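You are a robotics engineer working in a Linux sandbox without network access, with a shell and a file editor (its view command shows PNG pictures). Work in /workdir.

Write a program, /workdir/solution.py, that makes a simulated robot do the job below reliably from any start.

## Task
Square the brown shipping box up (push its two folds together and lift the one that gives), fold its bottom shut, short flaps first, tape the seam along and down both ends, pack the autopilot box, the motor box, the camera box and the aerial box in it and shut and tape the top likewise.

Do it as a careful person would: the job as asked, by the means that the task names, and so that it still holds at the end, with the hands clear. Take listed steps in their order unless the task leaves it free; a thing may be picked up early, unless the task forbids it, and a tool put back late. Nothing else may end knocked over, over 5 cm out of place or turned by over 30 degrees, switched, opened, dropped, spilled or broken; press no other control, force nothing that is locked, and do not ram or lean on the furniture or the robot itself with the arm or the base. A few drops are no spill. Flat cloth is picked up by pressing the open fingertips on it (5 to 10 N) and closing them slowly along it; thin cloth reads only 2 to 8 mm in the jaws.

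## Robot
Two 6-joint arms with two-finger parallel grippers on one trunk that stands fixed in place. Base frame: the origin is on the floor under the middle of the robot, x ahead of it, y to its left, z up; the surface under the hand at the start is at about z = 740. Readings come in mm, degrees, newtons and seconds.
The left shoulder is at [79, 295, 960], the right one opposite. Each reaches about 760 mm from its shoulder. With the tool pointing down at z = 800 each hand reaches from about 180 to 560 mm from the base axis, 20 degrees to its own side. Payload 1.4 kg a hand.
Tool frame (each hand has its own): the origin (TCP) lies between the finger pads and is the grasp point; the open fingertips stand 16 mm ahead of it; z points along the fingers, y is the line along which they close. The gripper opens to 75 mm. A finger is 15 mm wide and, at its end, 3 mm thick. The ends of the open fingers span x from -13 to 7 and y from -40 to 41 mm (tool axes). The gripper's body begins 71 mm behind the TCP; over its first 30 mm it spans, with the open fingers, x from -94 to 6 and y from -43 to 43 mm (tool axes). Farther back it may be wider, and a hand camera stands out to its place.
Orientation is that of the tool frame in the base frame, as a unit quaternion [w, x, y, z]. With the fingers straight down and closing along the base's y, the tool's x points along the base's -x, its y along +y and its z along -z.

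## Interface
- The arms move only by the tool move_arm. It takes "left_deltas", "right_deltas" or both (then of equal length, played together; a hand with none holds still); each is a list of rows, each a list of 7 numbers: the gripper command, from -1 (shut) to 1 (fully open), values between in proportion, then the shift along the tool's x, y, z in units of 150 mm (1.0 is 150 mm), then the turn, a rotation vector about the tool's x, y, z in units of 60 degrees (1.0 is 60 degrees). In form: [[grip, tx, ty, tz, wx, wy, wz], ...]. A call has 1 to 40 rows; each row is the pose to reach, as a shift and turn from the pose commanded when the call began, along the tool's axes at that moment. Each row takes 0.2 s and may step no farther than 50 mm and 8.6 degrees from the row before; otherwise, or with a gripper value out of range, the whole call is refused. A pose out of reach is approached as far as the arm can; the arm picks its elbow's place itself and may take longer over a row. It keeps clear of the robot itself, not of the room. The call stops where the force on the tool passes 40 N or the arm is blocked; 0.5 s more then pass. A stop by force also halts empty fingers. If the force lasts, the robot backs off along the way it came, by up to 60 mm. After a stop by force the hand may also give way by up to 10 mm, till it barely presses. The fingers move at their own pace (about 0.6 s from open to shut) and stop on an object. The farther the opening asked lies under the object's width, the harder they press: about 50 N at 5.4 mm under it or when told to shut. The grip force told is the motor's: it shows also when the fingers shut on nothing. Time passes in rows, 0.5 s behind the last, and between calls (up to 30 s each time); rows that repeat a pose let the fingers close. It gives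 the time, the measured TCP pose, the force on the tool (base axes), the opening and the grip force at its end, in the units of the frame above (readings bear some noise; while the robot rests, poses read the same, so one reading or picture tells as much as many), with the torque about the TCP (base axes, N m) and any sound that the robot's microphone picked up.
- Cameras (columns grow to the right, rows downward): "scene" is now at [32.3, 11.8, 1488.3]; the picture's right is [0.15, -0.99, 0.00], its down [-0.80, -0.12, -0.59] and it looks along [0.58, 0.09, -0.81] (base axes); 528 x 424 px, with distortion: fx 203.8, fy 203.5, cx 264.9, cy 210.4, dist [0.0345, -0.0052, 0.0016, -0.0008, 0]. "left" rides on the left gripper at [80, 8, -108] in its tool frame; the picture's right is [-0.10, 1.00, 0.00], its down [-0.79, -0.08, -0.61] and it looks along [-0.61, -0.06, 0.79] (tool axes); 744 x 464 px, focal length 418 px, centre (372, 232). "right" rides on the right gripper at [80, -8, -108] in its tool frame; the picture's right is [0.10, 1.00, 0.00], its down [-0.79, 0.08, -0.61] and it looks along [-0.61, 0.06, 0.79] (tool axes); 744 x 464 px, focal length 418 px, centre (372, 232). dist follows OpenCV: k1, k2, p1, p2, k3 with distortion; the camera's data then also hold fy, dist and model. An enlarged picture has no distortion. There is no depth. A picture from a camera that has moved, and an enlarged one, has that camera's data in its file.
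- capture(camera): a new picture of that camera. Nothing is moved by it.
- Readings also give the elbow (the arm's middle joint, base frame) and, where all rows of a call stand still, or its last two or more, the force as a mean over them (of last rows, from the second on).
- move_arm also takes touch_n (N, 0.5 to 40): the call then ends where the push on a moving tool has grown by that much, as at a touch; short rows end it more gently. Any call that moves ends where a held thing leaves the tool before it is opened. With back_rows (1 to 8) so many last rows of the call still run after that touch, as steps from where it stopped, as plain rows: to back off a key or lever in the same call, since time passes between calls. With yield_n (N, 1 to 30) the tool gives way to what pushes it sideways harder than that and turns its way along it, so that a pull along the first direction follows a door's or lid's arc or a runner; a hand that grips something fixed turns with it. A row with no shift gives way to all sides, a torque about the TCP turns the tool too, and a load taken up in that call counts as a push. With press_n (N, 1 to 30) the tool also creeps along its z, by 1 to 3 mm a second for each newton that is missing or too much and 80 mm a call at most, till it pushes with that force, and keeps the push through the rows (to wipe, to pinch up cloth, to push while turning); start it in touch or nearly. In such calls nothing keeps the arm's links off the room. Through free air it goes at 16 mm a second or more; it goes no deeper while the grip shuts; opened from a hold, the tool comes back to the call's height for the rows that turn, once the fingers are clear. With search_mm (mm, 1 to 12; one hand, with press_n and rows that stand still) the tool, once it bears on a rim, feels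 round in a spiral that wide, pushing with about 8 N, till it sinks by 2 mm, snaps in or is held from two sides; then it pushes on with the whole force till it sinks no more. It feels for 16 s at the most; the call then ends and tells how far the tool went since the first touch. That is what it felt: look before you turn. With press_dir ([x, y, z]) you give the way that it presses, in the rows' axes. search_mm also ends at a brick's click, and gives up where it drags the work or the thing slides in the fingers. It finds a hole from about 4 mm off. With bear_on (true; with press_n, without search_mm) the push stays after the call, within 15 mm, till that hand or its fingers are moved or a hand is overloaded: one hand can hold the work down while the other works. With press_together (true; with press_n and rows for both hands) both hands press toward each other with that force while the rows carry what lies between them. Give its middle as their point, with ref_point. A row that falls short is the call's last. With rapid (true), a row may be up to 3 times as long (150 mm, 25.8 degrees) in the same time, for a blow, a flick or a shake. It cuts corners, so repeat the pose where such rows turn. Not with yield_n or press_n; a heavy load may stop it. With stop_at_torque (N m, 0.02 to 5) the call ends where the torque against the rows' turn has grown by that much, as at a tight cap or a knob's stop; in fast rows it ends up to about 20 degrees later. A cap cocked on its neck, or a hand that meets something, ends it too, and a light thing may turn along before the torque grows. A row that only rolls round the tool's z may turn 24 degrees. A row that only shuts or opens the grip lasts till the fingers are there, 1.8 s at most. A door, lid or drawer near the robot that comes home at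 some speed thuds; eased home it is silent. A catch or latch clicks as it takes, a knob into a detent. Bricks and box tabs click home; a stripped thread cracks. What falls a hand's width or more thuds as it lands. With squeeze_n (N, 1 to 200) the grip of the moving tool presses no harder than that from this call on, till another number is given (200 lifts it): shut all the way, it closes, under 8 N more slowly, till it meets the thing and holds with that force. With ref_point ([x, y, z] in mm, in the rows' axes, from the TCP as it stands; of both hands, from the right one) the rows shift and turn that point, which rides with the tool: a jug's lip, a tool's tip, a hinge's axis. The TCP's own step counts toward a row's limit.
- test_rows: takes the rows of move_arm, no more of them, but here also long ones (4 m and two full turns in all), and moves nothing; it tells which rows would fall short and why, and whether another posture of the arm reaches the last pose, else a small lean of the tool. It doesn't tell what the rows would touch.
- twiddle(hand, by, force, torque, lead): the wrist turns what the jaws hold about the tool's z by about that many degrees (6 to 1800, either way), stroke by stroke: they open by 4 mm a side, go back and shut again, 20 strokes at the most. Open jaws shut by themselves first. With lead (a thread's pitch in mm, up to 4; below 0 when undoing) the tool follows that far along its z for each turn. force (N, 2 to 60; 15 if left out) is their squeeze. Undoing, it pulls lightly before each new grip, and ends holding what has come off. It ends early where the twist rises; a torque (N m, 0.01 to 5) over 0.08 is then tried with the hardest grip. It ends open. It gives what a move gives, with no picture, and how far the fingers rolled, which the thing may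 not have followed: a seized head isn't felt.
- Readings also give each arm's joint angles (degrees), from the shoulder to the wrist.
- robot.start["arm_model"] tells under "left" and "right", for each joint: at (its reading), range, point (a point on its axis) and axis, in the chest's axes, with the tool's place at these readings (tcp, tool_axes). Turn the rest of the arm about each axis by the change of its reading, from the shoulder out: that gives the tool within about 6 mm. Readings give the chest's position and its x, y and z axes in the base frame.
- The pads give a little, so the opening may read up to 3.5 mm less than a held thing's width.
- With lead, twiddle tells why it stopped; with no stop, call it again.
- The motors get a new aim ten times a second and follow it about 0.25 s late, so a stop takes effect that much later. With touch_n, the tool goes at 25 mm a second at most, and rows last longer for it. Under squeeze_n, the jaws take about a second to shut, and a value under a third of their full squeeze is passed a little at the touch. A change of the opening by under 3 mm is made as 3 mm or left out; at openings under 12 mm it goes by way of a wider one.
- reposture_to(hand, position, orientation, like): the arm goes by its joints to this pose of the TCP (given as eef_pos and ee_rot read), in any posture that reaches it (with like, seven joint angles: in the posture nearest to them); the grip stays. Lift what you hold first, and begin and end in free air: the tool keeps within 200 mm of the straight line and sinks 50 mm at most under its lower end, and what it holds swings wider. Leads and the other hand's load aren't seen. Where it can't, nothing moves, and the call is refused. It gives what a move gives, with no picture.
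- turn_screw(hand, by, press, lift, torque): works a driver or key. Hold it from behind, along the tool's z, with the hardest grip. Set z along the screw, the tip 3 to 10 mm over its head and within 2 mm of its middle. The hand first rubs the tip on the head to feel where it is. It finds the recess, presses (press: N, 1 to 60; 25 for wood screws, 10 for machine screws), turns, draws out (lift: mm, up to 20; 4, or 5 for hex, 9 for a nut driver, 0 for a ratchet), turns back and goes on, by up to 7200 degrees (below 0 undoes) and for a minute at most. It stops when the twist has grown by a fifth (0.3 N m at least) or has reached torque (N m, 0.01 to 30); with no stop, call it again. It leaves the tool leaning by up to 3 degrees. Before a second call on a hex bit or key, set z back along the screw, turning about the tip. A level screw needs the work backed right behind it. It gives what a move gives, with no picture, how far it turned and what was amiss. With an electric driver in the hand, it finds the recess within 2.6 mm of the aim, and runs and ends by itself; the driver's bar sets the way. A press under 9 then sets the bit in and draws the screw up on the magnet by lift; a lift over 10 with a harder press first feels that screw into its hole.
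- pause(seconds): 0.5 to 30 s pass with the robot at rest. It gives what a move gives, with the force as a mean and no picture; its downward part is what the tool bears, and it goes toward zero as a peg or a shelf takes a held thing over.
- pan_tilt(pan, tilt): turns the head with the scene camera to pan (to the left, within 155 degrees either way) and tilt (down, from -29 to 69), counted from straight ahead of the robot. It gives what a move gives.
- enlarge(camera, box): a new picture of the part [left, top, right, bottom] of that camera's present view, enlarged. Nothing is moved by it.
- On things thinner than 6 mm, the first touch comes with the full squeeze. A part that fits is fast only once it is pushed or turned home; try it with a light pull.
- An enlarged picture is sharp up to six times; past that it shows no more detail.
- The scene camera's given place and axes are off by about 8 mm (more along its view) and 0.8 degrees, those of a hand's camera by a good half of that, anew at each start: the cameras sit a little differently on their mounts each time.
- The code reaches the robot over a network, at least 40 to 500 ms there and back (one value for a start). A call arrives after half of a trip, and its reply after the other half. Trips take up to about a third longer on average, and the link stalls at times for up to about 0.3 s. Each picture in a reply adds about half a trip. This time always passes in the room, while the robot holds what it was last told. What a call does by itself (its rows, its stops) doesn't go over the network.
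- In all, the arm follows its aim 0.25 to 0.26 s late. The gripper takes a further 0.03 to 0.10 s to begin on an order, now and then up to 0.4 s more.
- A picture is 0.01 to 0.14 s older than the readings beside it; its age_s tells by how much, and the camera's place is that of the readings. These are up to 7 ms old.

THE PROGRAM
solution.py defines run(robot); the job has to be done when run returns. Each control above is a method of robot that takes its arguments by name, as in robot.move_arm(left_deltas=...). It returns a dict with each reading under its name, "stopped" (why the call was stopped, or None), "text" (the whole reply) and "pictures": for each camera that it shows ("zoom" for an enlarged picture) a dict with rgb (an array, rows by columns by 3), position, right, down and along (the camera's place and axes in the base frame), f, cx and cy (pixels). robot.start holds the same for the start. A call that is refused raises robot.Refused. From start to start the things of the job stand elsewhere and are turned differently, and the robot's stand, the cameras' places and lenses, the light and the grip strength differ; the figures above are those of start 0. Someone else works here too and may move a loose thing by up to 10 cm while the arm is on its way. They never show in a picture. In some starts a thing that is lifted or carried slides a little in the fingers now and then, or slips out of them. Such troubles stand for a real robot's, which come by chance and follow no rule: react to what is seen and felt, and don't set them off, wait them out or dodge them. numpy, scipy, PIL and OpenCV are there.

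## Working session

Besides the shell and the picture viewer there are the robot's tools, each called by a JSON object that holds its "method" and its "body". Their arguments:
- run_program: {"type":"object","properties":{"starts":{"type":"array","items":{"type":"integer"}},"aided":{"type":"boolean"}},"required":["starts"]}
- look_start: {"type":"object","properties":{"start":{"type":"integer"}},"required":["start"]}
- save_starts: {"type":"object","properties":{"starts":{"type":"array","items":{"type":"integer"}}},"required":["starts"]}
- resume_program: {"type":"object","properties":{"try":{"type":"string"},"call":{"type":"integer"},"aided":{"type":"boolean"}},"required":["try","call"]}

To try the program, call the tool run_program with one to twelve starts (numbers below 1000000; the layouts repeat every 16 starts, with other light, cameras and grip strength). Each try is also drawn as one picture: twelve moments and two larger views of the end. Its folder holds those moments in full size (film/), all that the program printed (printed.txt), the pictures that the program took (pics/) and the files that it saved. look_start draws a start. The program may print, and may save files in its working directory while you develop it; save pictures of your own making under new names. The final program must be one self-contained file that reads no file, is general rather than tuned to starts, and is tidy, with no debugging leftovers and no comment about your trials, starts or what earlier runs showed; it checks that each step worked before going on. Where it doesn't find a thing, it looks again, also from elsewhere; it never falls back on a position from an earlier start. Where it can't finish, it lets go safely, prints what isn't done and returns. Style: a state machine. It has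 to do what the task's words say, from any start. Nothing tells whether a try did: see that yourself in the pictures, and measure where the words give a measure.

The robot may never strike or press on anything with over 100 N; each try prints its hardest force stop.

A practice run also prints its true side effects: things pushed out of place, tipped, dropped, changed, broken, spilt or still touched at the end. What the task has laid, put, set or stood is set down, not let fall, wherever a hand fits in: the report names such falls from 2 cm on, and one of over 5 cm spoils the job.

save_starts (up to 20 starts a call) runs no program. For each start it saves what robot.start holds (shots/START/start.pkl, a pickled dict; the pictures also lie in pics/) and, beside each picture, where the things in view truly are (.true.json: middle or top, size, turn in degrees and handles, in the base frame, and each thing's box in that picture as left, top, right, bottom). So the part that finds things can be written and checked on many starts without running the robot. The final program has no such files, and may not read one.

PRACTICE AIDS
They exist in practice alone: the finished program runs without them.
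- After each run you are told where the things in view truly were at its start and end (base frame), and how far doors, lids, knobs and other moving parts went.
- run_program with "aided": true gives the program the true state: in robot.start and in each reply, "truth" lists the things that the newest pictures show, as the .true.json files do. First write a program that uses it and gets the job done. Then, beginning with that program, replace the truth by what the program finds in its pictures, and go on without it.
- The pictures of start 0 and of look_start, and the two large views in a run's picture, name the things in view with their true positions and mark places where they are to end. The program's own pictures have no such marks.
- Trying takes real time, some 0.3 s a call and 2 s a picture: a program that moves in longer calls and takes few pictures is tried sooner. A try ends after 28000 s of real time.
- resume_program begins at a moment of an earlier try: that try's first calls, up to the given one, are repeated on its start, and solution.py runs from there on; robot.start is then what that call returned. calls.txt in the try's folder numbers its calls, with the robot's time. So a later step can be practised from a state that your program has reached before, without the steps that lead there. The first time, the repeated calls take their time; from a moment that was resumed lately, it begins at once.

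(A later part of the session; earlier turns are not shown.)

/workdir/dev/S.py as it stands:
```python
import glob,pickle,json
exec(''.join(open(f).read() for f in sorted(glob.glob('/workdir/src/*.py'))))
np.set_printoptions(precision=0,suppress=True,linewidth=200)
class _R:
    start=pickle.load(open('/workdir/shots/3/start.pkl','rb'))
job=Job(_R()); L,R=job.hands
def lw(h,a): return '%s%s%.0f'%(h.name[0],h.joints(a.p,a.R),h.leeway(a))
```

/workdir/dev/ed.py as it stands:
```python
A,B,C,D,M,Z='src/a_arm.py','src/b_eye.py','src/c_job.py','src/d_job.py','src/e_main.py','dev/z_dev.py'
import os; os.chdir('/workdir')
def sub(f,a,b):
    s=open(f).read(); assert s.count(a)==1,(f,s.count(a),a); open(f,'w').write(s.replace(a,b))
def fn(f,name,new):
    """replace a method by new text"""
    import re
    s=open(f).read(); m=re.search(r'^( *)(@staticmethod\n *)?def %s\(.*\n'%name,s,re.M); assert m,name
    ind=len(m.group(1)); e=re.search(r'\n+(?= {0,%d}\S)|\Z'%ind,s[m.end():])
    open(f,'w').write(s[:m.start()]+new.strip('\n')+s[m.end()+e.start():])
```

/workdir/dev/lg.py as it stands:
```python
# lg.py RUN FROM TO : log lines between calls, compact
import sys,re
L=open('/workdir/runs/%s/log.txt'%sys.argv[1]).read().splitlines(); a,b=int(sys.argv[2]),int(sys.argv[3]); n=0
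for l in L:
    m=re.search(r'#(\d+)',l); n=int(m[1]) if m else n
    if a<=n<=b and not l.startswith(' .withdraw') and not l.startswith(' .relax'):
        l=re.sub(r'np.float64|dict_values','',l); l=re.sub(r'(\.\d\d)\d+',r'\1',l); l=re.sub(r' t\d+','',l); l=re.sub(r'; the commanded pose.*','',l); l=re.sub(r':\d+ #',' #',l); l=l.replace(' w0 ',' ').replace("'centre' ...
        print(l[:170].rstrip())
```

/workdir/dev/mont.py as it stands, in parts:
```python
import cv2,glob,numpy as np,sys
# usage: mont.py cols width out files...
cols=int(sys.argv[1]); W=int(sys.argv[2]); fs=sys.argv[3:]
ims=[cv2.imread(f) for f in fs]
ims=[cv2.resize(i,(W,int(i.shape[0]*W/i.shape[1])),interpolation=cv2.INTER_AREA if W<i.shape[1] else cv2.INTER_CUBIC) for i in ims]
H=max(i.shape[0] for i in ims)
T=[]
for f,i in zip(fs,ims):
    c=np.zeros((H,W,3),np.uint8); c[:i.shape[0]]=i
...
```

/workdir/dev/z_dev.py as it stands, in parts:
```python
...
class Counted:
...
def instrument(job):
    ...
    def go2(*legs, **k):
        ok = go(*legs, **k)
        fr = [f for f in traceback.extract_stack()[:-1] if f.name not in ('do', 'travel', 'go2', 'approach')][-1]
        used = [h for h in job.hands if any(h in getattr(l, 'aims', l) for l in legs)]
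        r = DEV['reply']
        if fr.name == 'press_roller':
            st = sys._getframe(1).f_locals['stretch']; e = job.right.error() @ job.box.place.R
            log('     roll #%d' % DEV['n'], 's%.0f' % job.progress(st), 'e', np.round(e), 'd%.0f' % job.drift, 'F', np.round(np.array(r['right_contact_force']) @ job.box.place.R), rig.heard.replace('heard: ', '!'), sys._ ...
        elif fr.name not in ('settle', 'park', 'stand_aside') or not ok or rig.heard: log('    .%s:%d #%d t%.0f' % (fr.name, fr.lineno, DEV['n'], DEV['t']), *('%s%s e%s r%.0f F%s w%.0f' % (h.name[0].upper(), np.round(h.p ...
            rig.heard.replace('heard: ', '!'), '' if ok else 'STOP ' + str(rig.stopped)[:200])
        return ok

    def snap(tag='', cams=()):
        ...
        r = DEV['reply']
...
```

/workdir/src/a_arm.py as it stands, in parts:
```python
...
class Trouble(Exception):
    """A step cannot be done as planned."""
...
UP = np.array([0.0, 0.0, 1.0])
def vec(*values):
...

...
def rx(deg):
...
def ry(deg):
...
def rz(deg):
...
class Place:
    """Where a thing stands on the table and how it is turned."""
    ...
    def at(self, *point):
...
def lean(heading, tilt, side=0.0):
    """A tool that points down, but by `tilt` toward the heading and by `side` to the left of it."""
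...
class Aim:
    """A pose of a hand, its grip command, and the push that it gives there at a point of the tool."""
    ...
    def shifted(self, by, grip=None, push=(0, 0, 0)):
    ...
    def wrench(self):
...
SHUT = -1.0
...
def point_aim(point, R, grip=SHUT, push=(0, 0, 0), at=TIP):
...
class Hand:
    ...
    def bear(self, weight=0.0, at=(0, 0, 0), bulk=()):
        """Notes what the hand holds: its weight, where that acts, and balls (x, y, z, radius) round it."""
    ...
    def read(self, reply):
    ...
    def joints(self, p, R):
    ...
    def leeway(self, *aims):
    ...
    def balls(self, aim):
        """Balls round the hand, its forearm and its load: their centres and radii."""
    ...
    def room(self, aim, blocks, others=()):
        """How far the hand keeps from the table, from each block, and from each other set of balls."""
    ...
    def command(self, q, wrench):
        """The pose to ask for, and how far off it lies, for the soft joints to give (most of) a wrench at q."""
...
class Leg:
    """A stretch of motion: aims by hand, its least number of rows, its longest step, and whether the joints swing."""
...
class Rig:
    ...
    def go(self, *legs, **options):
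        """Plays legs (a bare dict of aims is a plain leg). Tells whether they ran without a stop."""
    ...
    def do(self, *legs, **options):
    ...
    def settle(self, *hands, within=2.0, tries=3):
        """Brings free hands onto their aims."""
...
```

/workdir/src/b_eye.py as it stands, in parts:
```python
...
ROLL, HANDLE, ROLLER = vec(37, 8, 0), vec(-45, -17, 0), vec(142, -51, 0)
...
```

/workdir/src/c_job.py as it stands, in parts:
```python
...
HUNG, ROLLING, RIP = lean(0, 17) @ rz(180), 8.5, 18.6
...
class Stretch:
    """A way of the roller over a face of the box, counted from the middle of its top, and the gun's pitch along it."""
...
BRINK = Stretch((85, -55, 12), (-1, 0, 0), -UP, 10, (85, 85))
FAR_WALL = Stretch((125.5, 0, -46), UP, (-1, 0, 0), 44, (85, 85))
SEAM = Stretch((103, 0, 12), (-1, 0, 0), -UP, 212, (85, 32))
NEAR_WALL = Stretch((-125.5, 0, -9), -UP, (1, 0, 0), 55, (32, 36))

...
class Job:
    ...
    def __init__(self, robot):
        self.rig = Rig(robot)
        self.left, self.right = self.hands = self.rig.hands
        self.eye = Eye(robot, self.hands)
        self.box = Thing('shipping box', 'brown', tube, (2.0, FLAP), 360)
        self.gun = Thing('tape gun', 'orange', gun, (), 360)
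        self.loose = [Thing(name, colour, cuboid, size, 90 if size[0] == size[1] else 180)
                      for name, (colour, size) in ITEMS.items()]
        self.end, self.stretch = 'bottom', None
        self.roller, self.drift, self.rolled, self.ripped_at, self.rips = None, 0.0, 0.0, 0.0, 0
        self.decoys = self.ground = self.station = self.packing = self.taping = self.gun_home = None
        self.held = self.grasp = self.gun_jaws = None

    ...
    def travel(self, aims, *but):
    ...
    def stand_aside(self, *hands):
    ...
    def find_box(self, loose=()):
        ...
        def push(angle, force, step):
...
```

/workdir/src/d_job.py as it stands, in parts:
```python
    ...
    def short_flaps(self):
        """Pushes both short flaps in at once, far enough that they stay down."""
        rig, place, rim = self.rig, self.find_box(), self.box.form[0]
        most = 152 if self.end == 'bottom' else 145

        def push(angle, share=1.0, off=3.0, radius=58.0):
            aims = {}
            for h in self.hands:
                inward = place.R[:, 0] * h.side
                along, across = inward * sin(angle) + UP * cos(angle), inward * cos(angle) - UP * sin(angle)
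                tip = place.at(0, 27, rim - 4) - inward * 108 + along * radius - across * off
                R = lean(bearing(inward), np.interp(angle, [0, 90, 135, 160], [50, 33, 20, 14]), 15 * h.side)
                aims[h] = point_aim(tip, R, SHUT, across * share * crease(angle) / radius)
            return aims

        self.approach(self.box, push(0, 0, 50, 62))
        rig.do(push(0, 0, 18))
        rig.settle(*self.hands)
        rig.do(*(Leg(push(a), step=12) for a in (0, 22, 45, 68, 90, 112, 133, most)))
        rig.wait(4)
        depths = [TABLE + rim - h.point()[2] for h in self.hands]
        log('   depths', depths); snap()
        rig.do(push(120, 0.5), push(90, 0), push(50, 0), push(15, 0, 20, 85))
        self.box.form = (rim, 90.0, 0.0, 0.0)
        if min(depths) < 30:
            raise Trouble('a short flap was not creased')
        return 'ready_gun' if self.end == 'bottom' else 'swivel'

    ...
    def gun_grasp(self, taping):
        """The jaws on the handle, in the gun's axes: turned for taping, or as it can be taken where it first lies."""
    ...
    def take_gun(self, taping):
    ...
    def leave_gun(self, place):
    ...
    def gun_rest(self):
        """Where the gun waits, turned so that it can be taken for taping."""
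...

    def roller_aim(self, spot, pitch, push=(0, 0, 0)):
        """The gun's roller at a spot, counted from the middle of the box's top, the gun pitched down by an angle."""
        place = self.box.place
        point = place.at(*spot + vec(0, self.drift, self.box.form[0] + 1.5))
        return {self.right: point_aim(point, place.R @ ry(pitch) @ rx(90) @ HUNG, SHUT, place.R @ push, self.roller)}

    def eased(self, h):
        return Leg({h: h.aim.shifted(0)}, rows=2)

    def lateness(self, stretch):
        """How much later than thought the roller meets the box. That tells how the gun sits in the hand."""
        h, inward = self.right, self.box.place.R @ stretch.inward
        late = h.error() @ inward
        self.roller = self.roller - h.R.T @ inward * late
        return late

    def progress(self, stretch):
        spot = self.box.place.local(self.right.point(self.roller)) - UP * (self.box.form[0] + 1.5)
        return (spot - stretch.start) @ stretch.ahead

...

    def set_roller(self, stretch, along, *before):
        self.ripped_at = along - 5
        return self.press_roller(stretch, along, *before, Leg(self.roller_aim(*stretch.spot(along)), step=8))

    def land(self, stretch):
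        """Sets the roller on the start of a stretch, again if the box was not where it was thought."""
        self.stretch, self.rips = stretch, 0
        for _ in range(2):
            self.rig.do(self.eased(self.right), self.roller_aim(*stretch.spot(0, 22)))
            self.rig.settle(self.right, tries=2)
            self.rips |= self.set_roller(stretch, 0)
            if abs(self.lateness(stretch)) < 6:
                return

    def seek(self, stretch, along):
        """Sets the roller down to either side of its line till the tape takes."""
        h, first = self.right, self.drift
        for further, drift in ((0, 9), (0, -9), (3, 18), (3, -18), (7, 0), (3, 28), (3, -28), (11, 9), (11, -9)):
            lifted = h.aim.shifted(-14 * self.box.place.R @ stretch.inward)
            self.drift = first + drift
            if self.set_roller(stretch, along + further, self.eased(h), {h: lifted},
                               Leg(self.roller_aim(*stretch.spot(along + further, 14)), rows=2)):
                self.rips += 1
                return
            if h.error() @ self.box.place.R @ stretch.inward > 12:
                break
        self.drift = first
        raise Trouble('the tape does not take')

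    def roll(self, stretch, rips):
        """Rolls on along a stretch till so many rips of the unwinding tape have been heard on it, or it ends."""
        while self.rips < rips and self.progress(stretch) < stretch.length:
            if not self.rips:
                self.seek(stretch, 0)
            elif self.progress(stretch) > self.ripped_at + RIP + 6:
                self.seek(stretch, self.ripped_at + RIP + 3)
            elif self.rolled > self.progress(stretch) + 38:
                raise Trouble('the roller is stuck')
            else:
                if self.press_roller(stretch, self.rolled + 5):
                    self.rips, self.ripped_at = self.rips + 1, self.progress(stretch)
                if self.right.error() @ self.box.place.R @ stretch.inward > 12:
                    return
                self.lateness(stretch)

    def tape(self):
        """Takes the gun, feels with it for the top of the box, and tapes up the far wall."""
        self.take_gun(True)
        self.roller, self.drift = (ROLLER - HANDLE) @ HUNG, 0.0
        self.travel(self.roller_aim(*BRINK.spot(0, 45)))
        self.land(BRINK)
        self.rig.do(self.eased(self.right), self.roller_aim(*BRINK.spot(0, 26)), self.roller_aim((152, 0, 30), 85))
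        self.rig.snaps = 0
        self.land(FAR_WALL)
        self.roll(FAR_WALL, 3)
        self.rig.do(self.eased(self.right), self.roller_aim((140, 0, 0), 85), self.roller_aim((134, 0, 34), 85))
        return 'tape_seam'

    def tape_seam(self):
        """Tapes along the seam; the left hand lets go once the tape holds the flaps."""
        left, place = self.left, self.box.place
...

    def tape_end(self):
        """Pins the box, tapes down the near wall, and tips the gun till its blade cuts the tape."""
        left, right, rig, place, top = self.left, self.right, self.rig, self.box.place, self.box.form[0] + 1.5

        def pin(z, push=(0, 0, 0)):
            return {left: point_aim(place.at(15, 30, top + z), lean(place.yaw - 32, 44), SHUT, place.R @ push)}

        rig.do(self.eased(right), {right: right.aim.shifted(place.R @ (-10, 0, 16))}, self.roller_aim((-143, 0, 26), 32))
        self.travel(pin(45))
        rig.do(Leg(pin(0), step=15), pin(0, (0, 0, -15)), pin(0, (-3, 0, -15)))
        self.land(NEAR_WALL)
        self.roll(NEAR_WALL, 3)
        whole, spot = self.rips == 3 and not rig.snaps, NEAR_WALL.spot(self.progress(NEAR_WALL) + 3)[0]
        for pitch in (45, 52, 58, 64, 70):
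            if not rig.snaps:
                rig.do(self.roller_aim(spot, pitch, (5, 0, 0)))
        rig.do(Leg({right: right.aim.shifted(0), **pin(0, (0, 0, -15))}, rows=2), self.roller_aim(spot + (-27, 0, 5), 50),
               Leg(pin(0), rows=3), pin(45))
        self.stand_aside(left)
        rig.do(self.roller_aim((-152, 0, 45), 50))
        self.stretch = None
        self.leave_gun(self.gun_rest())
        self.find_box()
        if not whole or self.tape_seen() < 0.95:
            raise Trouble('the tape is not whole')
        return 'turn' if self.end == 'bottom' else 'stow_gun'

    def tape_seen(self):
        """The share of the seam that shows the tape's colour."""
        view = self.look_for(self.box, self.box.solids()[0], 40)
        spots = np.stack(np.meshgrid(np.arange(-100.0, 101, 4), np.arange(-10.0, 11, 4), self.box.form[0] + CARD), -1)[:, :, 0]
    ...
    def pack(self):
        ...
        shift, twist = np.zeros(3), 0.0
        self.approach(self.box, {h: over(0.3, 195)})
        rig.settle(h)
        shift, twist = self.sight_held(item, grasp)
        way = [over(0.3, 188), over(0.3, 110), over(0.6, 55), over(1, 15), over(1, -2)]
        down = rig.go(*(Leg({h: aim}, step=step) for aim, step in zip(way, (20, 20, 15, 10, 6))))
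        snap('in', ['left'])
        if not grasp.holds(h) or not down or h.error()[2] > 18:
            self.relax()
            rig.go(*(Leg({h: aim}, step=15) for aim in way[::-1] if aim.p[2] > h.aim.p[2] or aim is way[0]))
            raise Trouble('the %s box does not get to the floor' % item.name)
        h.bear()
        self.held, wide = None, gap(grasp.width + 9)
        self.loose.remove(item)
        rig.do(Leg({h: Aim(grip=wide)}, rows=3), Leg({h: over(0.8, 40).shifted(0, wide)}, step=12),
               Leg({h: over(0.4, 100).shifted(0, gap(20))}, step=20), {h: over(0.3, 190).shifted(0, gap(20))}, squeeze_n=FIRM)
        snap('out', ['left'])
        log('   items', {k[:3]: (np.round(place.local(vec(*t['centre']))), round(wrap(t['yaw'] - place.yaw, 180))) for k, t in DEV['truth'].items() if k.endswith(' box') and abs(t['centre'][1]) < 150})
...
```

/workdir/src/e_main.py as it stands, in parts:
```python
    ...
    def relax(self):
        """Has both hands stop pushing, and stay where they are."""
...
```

```bash
cd /workdir; grep -l "rip, rip" runs/*/log.txt | head; for s in 071_start19 071_start18; do echo $s; awk '/^== tape #/{n++} n==2' runs/$s/log.txt | awk '/^== tape_end/{exit} 1' | grep "roll #\|== tape_seam\|!!" | sed 's/ roll #[0-9]* //; s/ F \[.*\]//; s/ e / /' | tr '\n' ';'; echo; done; grep -i -h "tape" runs/071_start19/*.txt | grep -v "^==\|see\|tape_\|\.tape\|^[0-9]* \(tape\|hold\)" | cut -c1-300 | head; ls runs/071_start19
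```

```text
runs/051_start3/log.txt
071_start19
s2 [-2 0 0] d0 land;s-6 [-9 0 -6] d0 land;s-4 [0 1 -4] d0 land;s-7 [-1 0 -7] d9 seek;s-5 [0 0 -5] d-9 seek;s-2 [-1 0 -5] d18 !rip seek;s15 [1 0 -3] d18 !rip ;s31 [0 -1 -7] d18 !rip ;== tape_seam #427 t704;s1 [-1 -4 2] d18 !rip land;s17 [-1 -5 5] d27 !rip!rip seek;s19 [2 -3 5] d27 ;s22 [10 -3 1] d27 !rip ;s49 [13 -4 0] d27 !rip ;s58 [13 -4 0] d27 !rip ;s83 [-3 -6 -1] d36 seek;s81 [-1 -6 -1] d18 !rip seek;s96 [9 -4 0] d18 !rip ;s114 [6 -5 2] d18 !rip ;s130 [5 -6 0] d18 !rip ;s151 [4 -8 0] d18 !rip ;s167 [4 -7 1] d18 !rip ;s187 [3 -8 0] d18 !rip ;
071_start18
s-4 [4 4 7] d0 land;s1 [-1 0 0] d0 land;s1 [-5 1 1] d0 land;s2 [-1 3 2] d9 !rip seek;s12 [0 0 -3] d9 !rip ;s36 [2 4 2] d18 !rip seek;== tape_seam #409 t710;s1 [-1 0 1] d18 !rip land;s23 [12 -3 0] d18 !rip ;s42 [13 -3 1] d18 !rip ;s63 [12 -3 0] d18 !rip ;s78 [12 -3 0] d18 !rip ;s95 [10 -3 0] d18 !rip ;s114 [6 -5 0] d18 !rip ;s133 [7 -6 0] d18 !rip ;s154 [6 -7 0] d18 !rip ;s175 [10 -7 0] d18 !rip ;s191 [9 -8 1] d18 !rip ;s223 [-13 -6 -34] d18 ;
cal.pkl
calls.txt
film
film.png
log.txt
pics
printed.txt
solution.py
state.txt
```

```bash
cd /workdir; cat dev/G.py; cat > /tmp/t.py <<'E'
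exec(open('/workdir/dev/S.py').read())
job.roller=(ROLLER-HANDLE)@HUNG; job.drift=15
parts = vec([*ROLL, 50], [*ROLLER, 20], [105, -30, 0, 30], [-140, -17, 0, 20], [-95, -17, 0, 20])
ax=job.gun_grasp(True); R.bear(5.5, vec(55, 17, 0) @ ax, np.c_[(parts[:, :3] - HANDLE) @ ax, parts[:, 3]])
def cmd(h,a):
    p,Rm,b=h.command(h.joints(a.p,a.R),a.wrench()); return Aim(p,Rm,SHUT),b
cases=[]
for rim,pl in ((177,Place(455,-45,-35)),(177,Place(475,-55,-31)),(104.5,Place(455,-110,-36))):
    job.box.place,job.box.form=pl,(rim,90,90,90)
    A=[job.roller_aim(s,p,f)[R] for s,p,f in (((-135,0,26),32,(0,0,0)),((-115,0,-12),32,(8.5,0,0)),((-115,0,-45),36,(8.5,0,0)),((-115,0,-45),58,(5,0,0)),((-115,0,-45),70,(5,0,0)))]
    cases.append((rim,pl,[R.balls(a) for a in A]+[R.balls(cmd(R,a)[0]) for a in A]))
    print([lw(R,a) for a in A])
res=[]
for u,v,hd,tilt,roll in product((-70,-45,-20,5,30),(15,35),(-75,-60,-45,-30,-15,0),(10,20,30,40,50),(0,-90,90)):
    rooms=[];bends=[];lee=[]
    for rim,pl,B in cases:
        T=lean(pl.yaw+hd,tilt)@rz(roll)
        a=point_aim(pl.at(u,v,rim+1.5),T,SHUT,pl.R@(-5,0,-11)); up=a.shifted(UP*30)
        lee.append(L.leeway(a,up))
        if lee[-1]<2: break
        c,b=cmd(L,a); bends.append(b)
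        rooms.append(min(L.room(x,[],B)[1:].min() for x in (a,c,up)))
    else: res.append((min(min(rooms),40)-max(max(bends)-65,0),u,v,hd,tilt,roll,np.round(rooms),np.round(bends),np.round(lee)))
res.sort(key=lambda r:-r[0])
for r in res[:14]: print(round(r[0]),*r[1:])
rim,pl,B=cases[0]; a=point_aim(pl.at(15,30,rim+1.5),lean(pl.yaw-32,44),SHUT,pl.R@(-3,0,-15)); c,b=cmd(L,a); print('old',b,[L.room(x,[],B)[1:] for x in (a,c,a.shifted(UP*45))])
E
python3 /tmp/t.py
```

```text
exec(open('/workdir/dev/S.py').read())
def _box(x,y,z,n=7): return corners(np.linspace(*x,n),np.linspace(*y,n),np.linspace(*z,3))
def hand_pts(a,h):
    w=18.75*(1+a.grip)
    fing=np.concatenate([_box((-10-70*s**1.2,5),(-(w+3+22*s),w+3+22*s),(16-87*s,16-87*s),3) for s in np.linspace(.25,1,6)])
    cyl=np.array([(-44+36*cos(t),36*sin(t),z) for t in range(0,360,30) for z in (-105,-135,-170)])
    cam=np.r_[LENS+(0,8*h.side,0)+_box((-20,20),(-20,20),(-20,20),3),np.linspace((-10,0,-150),LENS,5)]
    return a.p+np.r_[_box((-94,6),(-50,50),(-101,-71)),fing,cyl,cam]@a.R.T
def clear(a,h,place,solids): 
    P=hand_pts(a,h); return min(Block(place,[s]).distance(P).min() for s in solids)
['r[ 85.   5. 119. -21. 134. -50.]40', 'r[ 82.   6. 127. -32. 131. -51.]46', 'r[ 80.   8. 130. -35. 128. -47.]45', 'r[ 65.  -5. 126. -16. 109. -28.]45', 'r[ 55.  -7. 124. -10.  96. -19.]43']
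['r[ 82.  -2. 127. -23. 127. -52.]46', 'r[ 78.  -0. 134. -33. 123. -53.]41', 'r[ 76.   2. 137. -37. 121. -49.]38', 'r[ 60.  -9. 130. -17. 100. -31.]45', 'r[ 49.  -9. 125. -10.  86. -22.]45']
['r[ 84.   1. 142. -41. 133. -51.]33', 'r[ 80.   7. 148. -53. 130. -52.]27', 'r[ 78.  11. 150. -58. 127. -48.]25', 'r[ 60.  -9. 148. -35. 104. -29.]27', 'r[ 47. -12. 145. -27.  89. -21.]30']
-14 -70 35 -75 50 -90 [ -6.  -3. -10.] [58. 61. 69.] [5. 5. 5.]
-16 -70 35 -75 40 -90 [-10.  -7. -14.] [55. 58. 67.] [4. 3. 4.]
-20 -70 35 -60 50 -90 [-7. -7. -7.] [65. 70. 78.] [16. 16. 17.]
-27 -20 35 -60 50 -90 [-8. -8. -8.] [71. 75. 84.] [8. 7. 8.]
-28 -70 15 -75 50 -90 [-21. -18. -23.] [59. 62. 70.] [7. 6. 7.]
-31 5 35 -60 50 -90 [-9. -9. -9.] [73. 77. 87.] [3. 2. 3.]
-32 -45 35 -60 50 -90 [ -8. -15. -14.] [68. 72. 81.] [12. 11. 12.]
-32 -70 15 -75 40 -90 [-25. -26. -29.] [56. 60. 69.] [5. 4. 5.]
-36 -70 35 -60 40 -90 [-22. -22. -22.] [64. 69. 78.] [12. 11. 13.]
-36 -45 35 -60 40 -90 [-20. -20. -20.] [67. 71. 81.] [8. 7. 8.]
-36 -70 35 -75 50 0 [-19. -19. -19.] [67. 72. 82.] [11. 10. 13.]
-38 -20 35 -60 40 -90 [-19. -19. -21.] [69. 73. 83.] [4. 3. 4.]
-41 -70 15 -60 50 -90 [-26. -26. -26.] [67. 72. 80.] [18. 17. 18.]
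-44 -45 35 -75 50 0 [-19. -20. -25.] [69. 74. 84.] [7. 6. 8.]
old 125.11614539505473 [array([ 30.,  46.,  40.,   7., -10.,   2.,  24.,  20., -23., -45.]), array([ -3.,  10.,  15., -15., -27., -23.,   7.,  11., -23., -30.]), array([ 44.,  40.,  36.,  20.,   1.,  17.,  30.,  31., -18., -46.])]
```

```bash
cd /workdir; cat > /tmp/t.py <<'E'
exec(open('/workdir/dev/S.py').read())
job.roller=(ROLLER-HANDLE)@HUNG; job.drift=15
parts = vec([*ROLL, 50], [*ROLLER, 20], [105, -30, 0, 30], [-140, -17, 0, 20], [-95, -17, 0, 20])
ax=job.gun_grasp(True); R.bear(5.5, vec(55, 17, 0) @ ax, np.c_[(parts[:, :3] - HANDLE) @ ax, parts[:, 3]])
def cmd(h,a):
    p,Rm,b=h.command(h.joints(a.p,a.R),a.wrench()); return Aim(p,Rm,SHUT),b
def bare(b): k=np.r_[0:12,17:21]; return b[0][k],b[1][k]
cases=[]
for rim,pl in ((177,Place(455,-45,-35)),(177,Place(475,-55,-31)),(104.5,Place(455,-110,-36))):
    job.box.place,job.box.form=pl,(rim,90,90,90)
    A=[job.roller_aim(s,p,f)[R] for s,p,f in (((-115,0,-12),32,(8.5,0,0)),((-115,0,-40),36,(8.5,0,0)),((-115,0,-40),56,(3,0,0)))]
    cases.append((rim,pl,[R.balls(a) for a in A],[bare(R.balls(a)) for a in A]+[bare(R.balls(cmd(R,a)[0])) for a in A]))
res=[]
def ev(u,v,hd,tilt,roll,show=False):
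    rooms=[];bends=[];lee=[]
    for rim,pl,B,C in cases:
        T=lean(pl.yaw+hd,tilt)@rz(roll)
        a=point_aim(pl.at(u,v,rim+1.5),T,SHUT,pl.R@(-5,0,-11)); up=a.shifted(UP*30)
        lee.append(L.leeway(a,up))
        if lee[-1]<2: return
        c,b=cmd(L,a); bends.append(b)
        r=np.r_[L.room(a,[],B)[1:],L.room(up,[],B)[1:],L.room(a,[],C)[4:],L.room(c,[],C)[1:]]
        if show: print(r)
        rooms.append(r.min())
    res.append((min(min(rooms),40)-max(max(bends)-70,0),u,v,hd,tilt,roll,np.round(rooms),np.round(bends),np.round(lee)))
for o in product((-70,-45,-20,5,30),(25,40),(-75,-65,-55,-45,-30,-15),(10,20,30,40,50,58),(0,-45,-90,90)): ev(*o)
res.sort(key=lambda r:-r[0])
for r in res[:12]: print(round(r[0]),*r[1:])
ev(*res[0][1:6],True)
E
python3 /tmp/t.py
```

```text
30 -45 40 -75 58 -45 [34. 34. 34.] [61. 65. 73.] [2. 2. 3.]
27 -20 40 -65 58 -45 [47. 50. 50.] [69. 74. 83.] [6. 6. 7.]
25 -20 40 -65 50 -45 [38. 49. 49.] [68. 72. 83.] [4. 3. 4.]
24 -70 40 -75 58 -90 [24. 24. 24.] [61. 63. 70.] [5. 6. 6.]
23 5 25 -65 58 -45 [42. 43. 43.] [73. 77. 87.] [3. 3. 3.]
22 -70 40 -75 50 -90 [22. 22. 22.] [58. 61. 69.] [5. 4. 5.]
22 -20 25 -65 58 -45 [36. 41. 41.] [70. 75. 84.] [8. 7. 8.]
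22 -45 25 -75 58 -45 [26. 26. 26.] [62. 66. 74.] [4. 4. 4.]
20 -45 40 -65 58 -45 [30. 30. 30.] [67. 71. 80.] [11. 11. 12.]
18 -45 40 -65 50 -45 [29. 29. 29.] [66. 71. 80.] [8. 8. 9.]
18 -20 40 -75 58 0 [34. 34. 34.] [71. 76. 86.] [3. 3. 5.]
17 -45 25 -75 58 -90 [20. 20. 20.] [63. 66. 74.] [2. 2. 3.]
[59. 61. 40. 64. 67. 34. 89. 98. 71. 89. 94. 74. 84. 89. 69.]
[ 59.  61.  40.  64.  67.  34.  98. 105.  84.  93.  99.  84.  92.  96.  82.]
[ 59.  61.  40.  64.  67.  34. 118. 128.  91. 104. 113.  96. 105. 113.  83.]
```

```bash
cd /workdir; python3 - <<'E'
exec(open('/workdir/dev/ed.py').read())
sub(C,"""FAR_WALL = Stretch((125.5, 0, -46), UP, (-1, 0, 0), 44, (85, 85))
SEAM = Stretch((103, 0, 12), (-1, 0, 0), -UP, 212, (85, 32))
NEAR_WALL = Stretch((-125.5, 0, -9), -UP, (1, 0, 0), 55, (32, 36))""","""FAR_WALL = Stretch((125.5, 0, -46), UP, (-1, 0, 0), 38, (85, 85))
SEAM = Stretch((107, 0, 12), (-1, 0, 0), -UP, 208, (85, 32))
NEAR_WALL = Stretch((-116, 0, -13), -UP, (1, 0, 0), 33, (32, 36))""")
sub(C,"self.roller, self.drift, self.rolled, self.ripped_at, self.rips = None, 0.0, 0.0, 0.0, 0",
      "self.roller = self.pin = None\n        self.drift = self.steer = self.yielded = self.rolled = self.ripped_at = self.rips = 0")
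fn(D,'roller_aim','''
    def roller_aim(self, spot, pitch, push=(0, 0, 0)):
        """The gun's roller at a spot, counted from the middle of the box's top, the gun pitched down by an angle."""
        place = self.box.place
        point = place.at(*spot + vec(0, self.drift + self.steer, self.box.form[0] + 1.5))
        aim = point_aim(point, place.R @ ry(pitch) @ rx(90) @ HUNG, SHUT, place.R @ push, self.roller)
        return {self.right: aim, **self.pinning(push[0])}

    def pinning(self, against=0.0):
        """The aim of the left fingertip, if it pins the box against a push of the roller."""
        return {self.left: self.pin.shifted(0, push=self.box.place.R @ (-0.55 * against, 0, -11))} if self.pin else {}
''')
fn(D,'eased','''
    def eased(self, h):
        return Leg({**self.pinning(), h: h.aim.shifted(0)}, rows=2)
''')
fn(D,'lateness','''
    def lateness(self, stretch):
        """How much later than thought the roller meets the box. That tells how the gun sits in the hand."""
        h, inward = self.right, self.box.place.R @ stretch.inward
        late = h.error() @ inward
        self.roller, self.yielded = self.roller - h.R.T @ inward * late, self.yielded + late
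        if abs(self.yielded) > 45:
            raise Trouble('the roller does not find the box')
        return late
''')
fn(D,'press_roller','''
    def press_roller(self, stretch, along, *before, force=ROLLING):
        """Presses the roller on a spot of a stretch, and tells whether the tape was heard to take."""
        if not self.rig.go(*before, self.roller_aim(*stretch.spot(along), force * stretch.inward)):
            raise Trouble('the tape gun is held up')
        self.rolled = along
        return 'rip' in self.rig.heard
''')
fn(D,'set_roller','''
    def set_roller(self, stretch, along):
        """Lifts the roller and presses it on again."""
        h, self.steer = self.right, 0.0
        lifted = h.aim.shifted(-14 * self.box.place.R @ stretch.inward)
        return self.press_roller(stretch, along, self.eased(h), {h: lifted}, Leg(self.roller_aim(*stretch.spot(along, 14)), rows=2),
                                 Leg(self.roller_aim(*stretch.spot(along)), step=8))
''')
fn(D,'land','''
    def land(self, stretch):
        """Sets the roller on the start of a stretch, feeling where the box is while the push grows."""
        self.stretch, self.rips, self.ripped_at, self.steer, self.yielded = stretch, 0, -2.0, 0.0, 0.0
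        self.rig.do(self.eased(self.right), self.roller_aim(*stretch.spot(0, 22)))
        self.rig.settle(self.right, tries=2)
        for force in (3, 5.5, ROLLING, ROLLING, ROLLING):
            touch = [Leg(self.roller_aim(*stretch.spot(0)), step=8)] if force == 3 else []
            self.rips |= self.press_roller(stretch, 0, *touch, force=force)
            if abs(self.lateness(stretch)) < 4 and force == ROLLING:
                return
''')
fn(D,'seek','''
    def seek(self, stretch, along):
        """Sets the roller down beside its line till the tape takes, and then nearer to the middle of the tape's bed."""
        first = self.drift
        for k, drift in enumerate((0, 8, 16, -8, 24, -16, 32, -24, 40)[0 if self.rips else 1:]):
            self.drift, spot = first + drift, min(along + k, stretch.length - 3)
            if self.set_roller(stretch, spot):
                self.drift += 11 * np.sign(drift)
                self.rips, self.ripped_at = self.rips + 1 + (drift and self.set_roller(stretch, spot)), spot - 2
                return
            if self.right.error() @ self.box.place.R @ stretch.inward > 14:
                break
        self.drift = first
        raise Trouble('the tape does not take')
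''')
fn(D,'roll','''
    def roll(self, stretch, rips):
        """Rolls on along a stretch till so many rips of the unwinding tape have been heard on it, or its last one."""
        while self.rips < rips and self.ripped_at < stretch.length - RIP:
            due = min(self.ripped_at + RIP + 8, stretch.length)
            if not self.rips or self.progress(stretch) > due:
                self.seek(stretch, due - 2 if self.rips else 0)
            elif self.rolled > self.progress(stretch) + 38:
                raise Trouble('the roller is stuck')
            else:
                if self.press_roller(stretch, self.rolled + 5):
                    self.rips, self.ripped_at = self.rips + 1, self.progress(stretch)
                error = self.right.error() @ self.box.place.R
                if error @ stretch.inward > 12:
                    return
                self.steer = np.clip(self.steer - 0.3 * (self.steer + error[1]), -12, 12)
                self.lateness(stretch)
''')
fn(D,'tape','''
    def tape(self):
        """Takes the gun, feels with it for the top of the box, and tapes up the far wall."""
        self.take_gun(True)
        self.roller, self.drift = (ROLLER - HANDLE) @ HUNG, -5.0
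        self.travel(self.roller_aim(*BRINK.spot(0, 45)))
        self.land(BRINK)
        self.rig.do(self.eased(self.right), self.roller_aim(*BRINK.spot(0, 26)), self.roller_aim((152, 0, 30), 85))
        self.rig.snaps = 0
        self.land(FAR_WALL)
        self.drift += 7 * self.rips
        self.roll(FAR_WALL, 3)
        self.rig.do(self.eased(self.right), self.roller_aim((142, 0, -4), 85), self.roller_aim((136, 0, 34), 85))
        return 'tape_seam'
''')
fn(D,'tape_end','''
    def tape_end(self):
        """Pins the box, tapes down the near wall, and tips the gun till its blade cuts the tape."""
        left, right, rig, place = self.left, self.right, self.rig, self.box.place
        pin = point_aim(place.at(-30, 38, self.box.form[0] + 1.5), lean(place.yaw - 68, 55) @ rz(-45))
        rig.do(self.eased(right), {right: right.aim.shifted(place.R @ (-10, 0, 16))}, self.roller_aim((-148, 0, 26), 32),
               self.roller_aim(*NEAR_WALL.spot(0, 32)))
        self.travel({left: pin.shifted(UP * 30)})
        rig.settle(left, tries=1)
        self.pin = pin
        rig.do(Leg({left: pin}, step=10), self.pinning())
        self.land(NEAR_WALL)
        self.roll(NEAR_WALL, 3)
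        snap('near')
        whole, spot = not rig.snaps, NEAR_WALL.spot(self.progress(NEAR_WALL) + 3)[0]
        for pitch in (45, 52, 58):
            if not rig.snaps:
                rig.do(self.roller_aim(spot, pitch, (4, 0, 0)))
        rig.do(self.eased(right), self.roller_aim(spot + (-32, 0, 5), 42))
        self.pin = None
        rig.do(Leg({left: pin}, rows=3), {left: pin.shifted(UP * 30)})
        self.stand_aside(left)
        rig.do(self.roller_aim((-152, 0, 45), 50))
        self.stretch = None
        self.leave_gun(self.gun_rest())
        self.find_box()
        if not whole or self.tape_seen() < 0.95:
            raise Trouble('the tape is not whole')
        return 'turn' if self.end == 'bottom' else 'stow_gun'
''')
sub(M,"        self.relax()\n        holder =","        self.pin = None\n        self.relax()\n        holder =")
sub(Z,"'d%.0f' % job.drift,","'d%.0f%+.0f' % (job.drift, job.steer), 'y%.0f' % job.yielded,")
E
grep -n "def search" -A22 src/c_job.py | head -5; cat dev/build.sh; grep -n "rip" dev/dry.py
```

```text
148:    def search(self, thing, view, loose=()):
149-        """Looks for a thing in a picture of the whole table, and then closely."""
150-        for seed in self.seeds(thing, view)[::thing.period // 45]:
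151-            near = [s for s in self.seeds(thing, view) if s.near(seed, 250 if thing is self.box else 120, 360)]
152-            self.note(thing, *view.find(thing, near, loose)[1:])
#!/bin/bash
# build.sh final | build.sh "{'stand':0}" [TRY:CALL[:STATE] ...]
cd /workdir
cat src/*.py > solution.py
if [ "$1" != final ]; then
  echo "STOP_AT = ${1:-{\}}" >> solution.py; shift
  echo "RESUME = []" >> solution.py
  for a in "$@"; do IFS=: read t c s <<< "$a"; l=($(grep "^$c " runs/$t/state.txt | tail -1)); [ -z "${l[2]}" ] && echo NO STATE $a
    echo "RESUME += [('${l[0]}', '${s:-${l[1]}}', '${l[2]}')]" >> solution.py; done
  cat dev/z_dev.py >> solution.py
fi
python3 -m py_compile solution.py
21:                s.r[h.name+'_grip_width']=max(37.5*(1+rows[-1][0]),s.thick())
22:        s.r['clock']+=.2*len(rows)+.7; s.r['text']='heard: rip' if HEAR[0] else ''
```

```bash
cd /workdir; cp src/d_job.py /tmp/d_keep.py; python3 - <<'E'
exec(open('/workdir/dev/ed.py').read())
sub(D,"        rig.do(*(Leg(push(a), step=12) for a in (0, 22, 45, 68, 90, 112, 133, most)))\n","        for a in (0, 22, 45, 68, 90, 112, 133, most):\n            rig.do(Leg(push(a), step=12)); snap()\n")
E
dev/build.sh "{'ready_gun':0,'!':0}" 071_start16:153; cp /tmp/d_keep.py src/d_job.py; cp solution.py /tmp/sol_short.py; dev/build.sh "{'!':5}"; python3 dev/dry.py 3 | tail -3; cp /tmp/sol_short.py solution.py
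```

```text
3 cpu9 t800 c4 d2 p6 finish 
```

{"method": "resume_program", "body": {"try": "071_start16", "call": 153, "aided": true}}

```text
start 16: the program ran to its end; ended at 300 s after 30 calls; force stops 0; side effects: none; picture: runs/073_start16/film.png
truly, at the start (base frame, mm): brown shipping box middle [480.0, -45.0, 742.0], turned -90.0 degrees; autopilot box middle [521.0, 154.0, 755.0], turned -159.0 degrees; brown shipping box inside top [435.0, -45.0, 818.0], turned -90.0 degrees; motor box middle [712.0, 251.0, 760.0], turned 121.0 degrees; camera box middle [673.0, 111.0, 757.0], turned 44.0 degrees; aerial box middle [602.0, 276.0, 755.0], turned -121.0 degrees; brown shipping box front bottom flap middle [391.0, -45.0, 742.0], turned to 0.0 degrees (shut 90.0, open 0.0); brown shipping box left bottom flap middle [395.0, -10.0, 748.0], turned to 0.0 degrees (shut 90.0, open 0.0); brown shipping box back bottom flap middle [391.0, -195.0, 751.0], turned to 0.0 degrees (shut 90.0, open 0.0); brown shipping box left wall middle [480.0, -10.0, 748.0], turned to 2.0 degrees (shut 90.0, open 0.0); brown shipping box back wall middle [480.0, -195.0, 751.0], turned to 178.0 degrees (shut 90.0, open 0.0); brown shipping box left top flap middle [565.0, -10.0, 748.0], turned to 0.0 degrees (shut 90.0, open 0.0); brown shipping box front top flap middle [569.0, -45.0, 742.0], turned to 0.0 degrees (shut 90.0, open 0.0); brown shipping box back top flap middle [569.0, -195.0, 751.0], turned to 0.0 degrees (shut 90.0, open 0.0)
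truly, at the end (base frame, mm): brown shipping box middle [357.0, -25.0, 866.0], turned -92.0 degrees; autopilot box middle [361.0, 256.0, 755.0], turned 89.0 degrees; brown shipping box inside top [434.0, -28.0, 911.0], turned -92.0 degrees; motor box middle [712.0, 251.0, 760.0], turned 121.0 degrees; camera box middle [359.0, 363.0, 757.0], turned -90.0 degrees; aerial box middle [602.0, 276.0, 755.0], turned -121.0 degrees; brown shipping box right bottom flap middle [432.0, -105.0, 911.0], turned to 93.4 degrees (shut 90.0, open 0.0); brown shipping box left bottom flap middle [435.0, 42.0, 911.0], turned to 94.0 degrees (shut 90.0, open 0.0); brown shipping box back bottom flap middle [511.0, -38.0, 955.0], turned to -1.5 degrees (shut 90.0, open 0.0); brown shipping box right wall middle [429.0, -143.0, 866.0], turned to 87.4 degrees (shut 90.0, open 0.0); brown shipping box left wall middle [438.0, 80.0, 866.0], turned to 87.4 degrees (shut 90.0, open 0.0); brown shipping box front bottom flap middle [356.0, -25.0, 955.0], turned to -1.2 degrees (shut 90.0, open 0.0); brown shipping box back wall middle [510.0, -38.0, 866.0], turned to 92.6 degrees (shut 90.0, open 0.0); brown shipping box right top flap middle [429.0, -143.0, 782.0], turned to -0.1 degrees (shut 90.0, open 0.0); brown shipping box left top flap middle [438.0, 80.0, 782.0], turned to 0.3 degrees (shut 90.0, open 0.0); brown shipping box back top flap middle [509.0, -38.0, 778.0], turned to 1.4 degrees (shut 90.0, open 0.0)
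truly, parts that move: brown shipping box front bottom flap turns from 90 (shut) to 0 (open) degrees: 0 at the start, -1.2 to 0.1 on the way, -1.2 at the end; brown shipping box left bottom flap turns from 90 (shut) to 0 (open) degrees: 0 at the start, -0.2 to 157.9 on the way, 94 at the end; brown shipping box back bottom flap turns from 90 (shut) to 0 (open) degrees: 0 at the start, -1.5 to 0.2 on the way, -1.5 at the end; brown shipping box left wall turns from 90 (shut) to 0 (open) degrees: 2 at the start, 2 to 135 on the way, 87.4 at the end; brown shipping box back wall turns from 90 (shut) to 0 (open) degrees: 178 at the start, 45 to 178 on the way, 92.6 at the end; brown shipping box left top flap turns from 90 (shut) to 0 (open) degrees: 0 at the start, 0 to 0.3 on the way, 0.3 at the end; brown shipping box front top flap turns from 90 (shut) to 0 (open) degrees: 0 at the start, 0 to 3.6 on the way, 1.3 at the end; brown shipping box back top flap turns from 90 (shut) to 0 (open) degrees: 0 at the start, 0 to 1.7 on the way, 1.4 at the end
```

```bash
cd /workdir; python3 dev/lg.py 073_start16 0 1000 | sed 's/ q\[.*//'; python3 dev/mont.py 3 480 $(ls runs/073_start16/pics/*zoom.png | tail -9 | head -6)
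```

```text
== short_flaps #156
 see #158 shipping ok [0.78, 0.78] (430 -31 264) [177 0 0 0] err(-3 -2 -3) leftW=87
 .short_flaps #159 L[472 123 978] e[0 0 3] r0 F[-1 1 -1] R[441 -192 971] e[-1 -1 -4] r0 F[0 0 1]
 see #160 shipping NO [0.77, 0.77] (430 -31 264) [177 0 0 0] err(-3 -2 -3) leftW=87
 .short_flaps #161 L[466 91 968] e[-4 -1 -3] r1 F[2 1 1] R[444 -159 967] e[-1 0 -4] r0 F[-1 -1 0]
 .short_flaps #165 L[471 77 976] e[3 0 5] r1 F[-4 1 -2] R[445 -144 971] e[-1 0 0] r0 F[0 -2 -1]
 snap #166 leftW=87 left_b=4 right_b=4 {[357, -24, 866.0], 'yaw': -92, 'tilt': 90}
 .short_flaps #167 L[474 62 970] e[8 7 2] r2 F[2 5 3] R[452 -128 972] e[4 -6 4] r2 F[-4 -4 0]
 snap #168 leftW=87 left_b=17 right_b=19 {[357, -24, 866.0], 'yaw': -92, 'tilt': 90}
 .short_flaps #169 L[471 44 958] e[7 8 2] r2 F[0 3 2] R[454 -108 959] e[3 -6 3] r1 F[-4 -5 0]
 snap #170 leftW=87 left_b=38 right_b=40 {[357, -24, 866.0], 'yaw': -92, 'tilt': 90}
 .short_flaps #171 L[469 30 943] e[7 8 5] r2 F[-4 6 3] R[455 -94 942] e[3 -6 5] r1 F[-5 -4 3]
 snap #172 leftW=87 left_b=60 right_b=62 {[357, -24, 866.0], 'yaw': -92, 'tilt': 90}
 .short_flaps #173 L[469 22 920] e[7 6 4] r2 F[0 2 5] R[456 -88 921] e[3 -5 5] r1 F[-2 -2 3]
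 snap #174 leftW=87 left_b=88 right_b=90 {[357, -25, 866.0], 'yaw': -92, 'tilt': 90}
 .short_flaps #175 L[468 20 897] e[5 1 3] r1 F[0 -2 2] R[455 -89 897] e[2 -3 3] r1 F[0 1 4]
 snap #176 leftW=87 left_b=112 right_b=114 {[357, -25, 866.0], 'yaw': -92, 'tilt': 90}
 .short_flaps #177 L[467 33 876] e[4 3 0] r1 F[-1 0 2] R[451 -100 878] e[0 -3 3] r1 F[-3 0 2]
 snap #178 leftW=87 left_b=137 right_b=137 {[357, -25, 866.0], 'yaw': -92, 'tilt': 90}
 .short_flaps #179 L[468 50 866] e[3 6 2] r1 F[1 -2 3] R[450 -115 867] e[1 -4 4] r1 F[1 3 2]
 snap #180 leftW=87 left_b=157 right_b=156 {[357, -25, 866.0], 'yaw': -92, 'tilt': 90}
 depths [(52.09), (51.02)]
 snap #182 leftW=87 left_b=158 right_b=157 {[357, -25, 866.0], 'yaw': -92, 'tilt': 90}
 .short_flaps #183 L[472 74 1003] e[4 3 3] r0 F[0 0 -1] R[448 -138 1004] e[1 0 4] r1 F[-2 1 -3]
== stop before ready_gun #183
== end #183
```

View /workdir/mont.png

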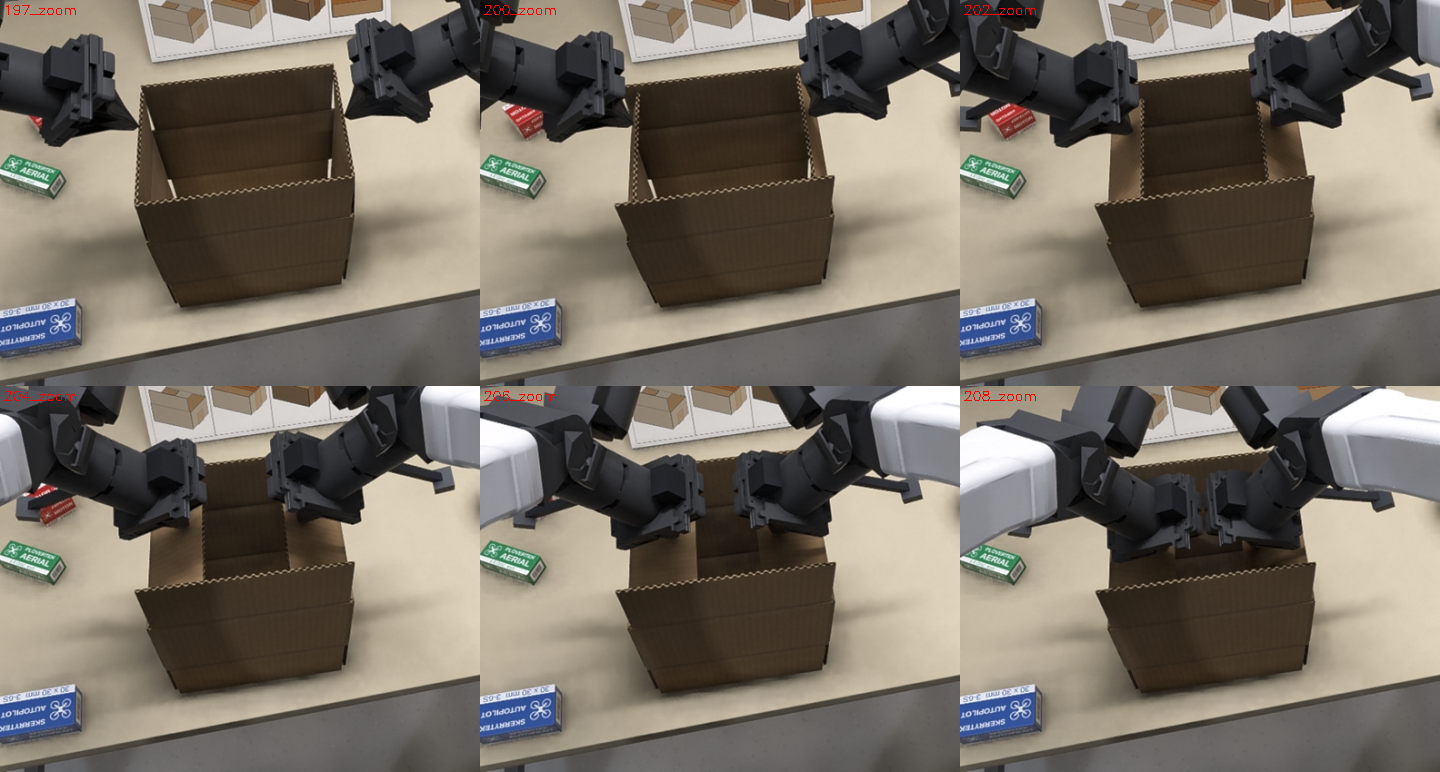

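```bash
cd /workdir; python3 - <<'E'
exec(open('/workdir/dev/ed.py').read())
sub(D,"        rig.do(*(Leg(push(a), step=12) for a in (0, 22, 45, 68, 90, 112, 133, most)))\n","        rig.do(*(Leg(push(a), step=12) for a in (0, 22, 45, 68, 90))); snap()\n        rig.do(*(Leg(push(a), step=12) for a in (112, 133, most)))\n")
E
dev/build.sh "{'ready_gun':0,'!':0}" 071_start16:153; cp /tmp/d_keep.py src/d_job.py
```

```text
(no output)
```

{"method": "resume_program", "body": {"try": "071_start16", "call": 153, "aided": true}}

```text
start 16: the program ran to its end; ended at 291 s after 17 calls; force stops 0; side effects: none; picture: runs/074_start16/film.png
truly, at the start (base frame, mm): brown shipping box middle [480.0, -45.0, 742.0], turned -90.0 degrees; autopilot box middle [521.0, 154.0, 755.0], turned -159.0 degrees; brown shipping box inside top [435.0, -45.0, 818.0], turned -90.0 degrees; motor box middle [712.0, 251.0, 760.0], turned 121.0 degrees; camera box middle [673.0, 111.0, 757.0], turned 44.0 degrees; aerial box middle [602.0, 276.0, 755.0], turned -121.0 degrees; brown shipping box front bottom flap middle [391.0, -45.0, 742.0], turned to 0.0 degrees (shut 90.0, open 0.0); brown shipping box left bottom flap middle [395.0, -10.0, 748.0], turned to 0.0 degrees (shut 90.0, open 0.0); brown shipping box back bottom flap middle [391.0, -195.0, 751.0], turned to 0.0 degrees (shut 90.0, open 0.0); brown shipping box left wall middle [480.0, -10.0, 748.0], turned to 2.0 degrees (shut 90.0, open 0.0); brown shipping box back wall middle [480.0, -195.0, 751.0], turned to 178.0 degrees (shut 90.0, open 0.0); brown shipping box left top flap middle [565.0, -10.0, 748.0], turned to 0.0 degrees (shut 90.0, open 0.0); brown shipping box front top flap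 middle [569.0, -45.0, 742.0], turned to 0.0 degrees (shut 90.0, open 0.0); brown shipping box back top flap middle [569.0, -195.0, 751.0], turned to 0.0 degrees (shut 90.0, open 0.0)
truly, at the end (base frame, mm): brown shipping box middle [357.0, -25.0, 866.0], turned -92.0 degrees; autopilot box middle [361.0, 256.0, 755.0], turned 89.0 degrees; brown shipping box inside top [434.0, -28.0, 911.0], turned -92.0 degrees; motor box middle [712.0, 251.0, 760.0], turned 121.0 degrees; camera box middle [359.0, 363.0, 757.0], turned -90.0 degrees; aerial box middle [602.0, 276.0, 755.0], turned -121.0 degrees; brown shipping box left bottom flap middle [435.0, 43.0, 910.0], turned to 95.4 degrees (shut 90.0, open 0.0); brown shipping box right bottom flap middle [433.0, -105.0, 913.0], turned to 91.0 degrees (shut 90.0, open 0.0); brown shipping box back bottom flap middle [511.0, -37.0, 955.0], turned to -0.6 degrees (shut 90.0, open 0.0); brown shipping box left wall middle [438.0, 80.0, 866.0], turned to 87.4 degrees (shut 90.0, open 0.0); brown shipping box right wall middle [430.0, -143.0, 866.0], turned to 87.4 degrees (shut 90.0, open 0.0); brown shipping box front bottom flap middle [356.0, -25.0, 955.0], turned to -1.1 degrees (shut 90.0, open 0.0); brown shipping box back wall middle [510.0, -37.0, 866.0], turned to 92.6 degrees (shut 90.0, open 0.0); brown shipping box left top flap middle [438.0, 80.0, 782.0], turned to 0.3 degrees (shut 90.0, open 0.0); brown shipping box right top flap middle [429.0, -143.0, 782.0], turned to -0.1 degrees (shut 90.0, open 0.0); brown shipping box back top flap middle [510.0, -37.0, 778.0], turned to 1.3 degrees (shut 90.0, open 0.0)
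truly, parts that move: brown shipping box front bottom flap turns from 90 (shut) to 0 (open) degrees: 0 at the start, -1.1 to 0 on the way, -1.1 at the end; brown shipping box left bottom flap turns from 90 (shut) to 0 (open) degrees: 0 at the start, -0.2 to 160.8 on the way, 95.4 at the end; brown shipping box back bottom flap turns from 90 (shut) to 0 (open) degrees: 0 at the start, -0.7 to 0.1 on the way, -0.6 at the end; brown shipping box left wall turns from 90 (shut) to 0 (open) degrees: 2 at the start, 2 to 87.5 on the way, 87.4 at the end; brown shipping box back wall turns from 90 (shut) to 0 (open) degrees: 178 at the start, 92.5 to 178 on the way, 92.6 at the end; brown shipping box left top flap turns from 90 (shut) to 0 (open) degrees: 0 at the start, 0 to 0.3 on the way, 0.3 at the end; brown shipping box front top flap turns from 90 (shut) to 0 (open) degrees: 0 at the start, 0 to 0 on the way, 0 at the end; brown shipping box back top flap turns from 90 (shut) to 0 (open) degrees: 0 at the start, 0 to 1.8 on the way, 1.3 at the end
```

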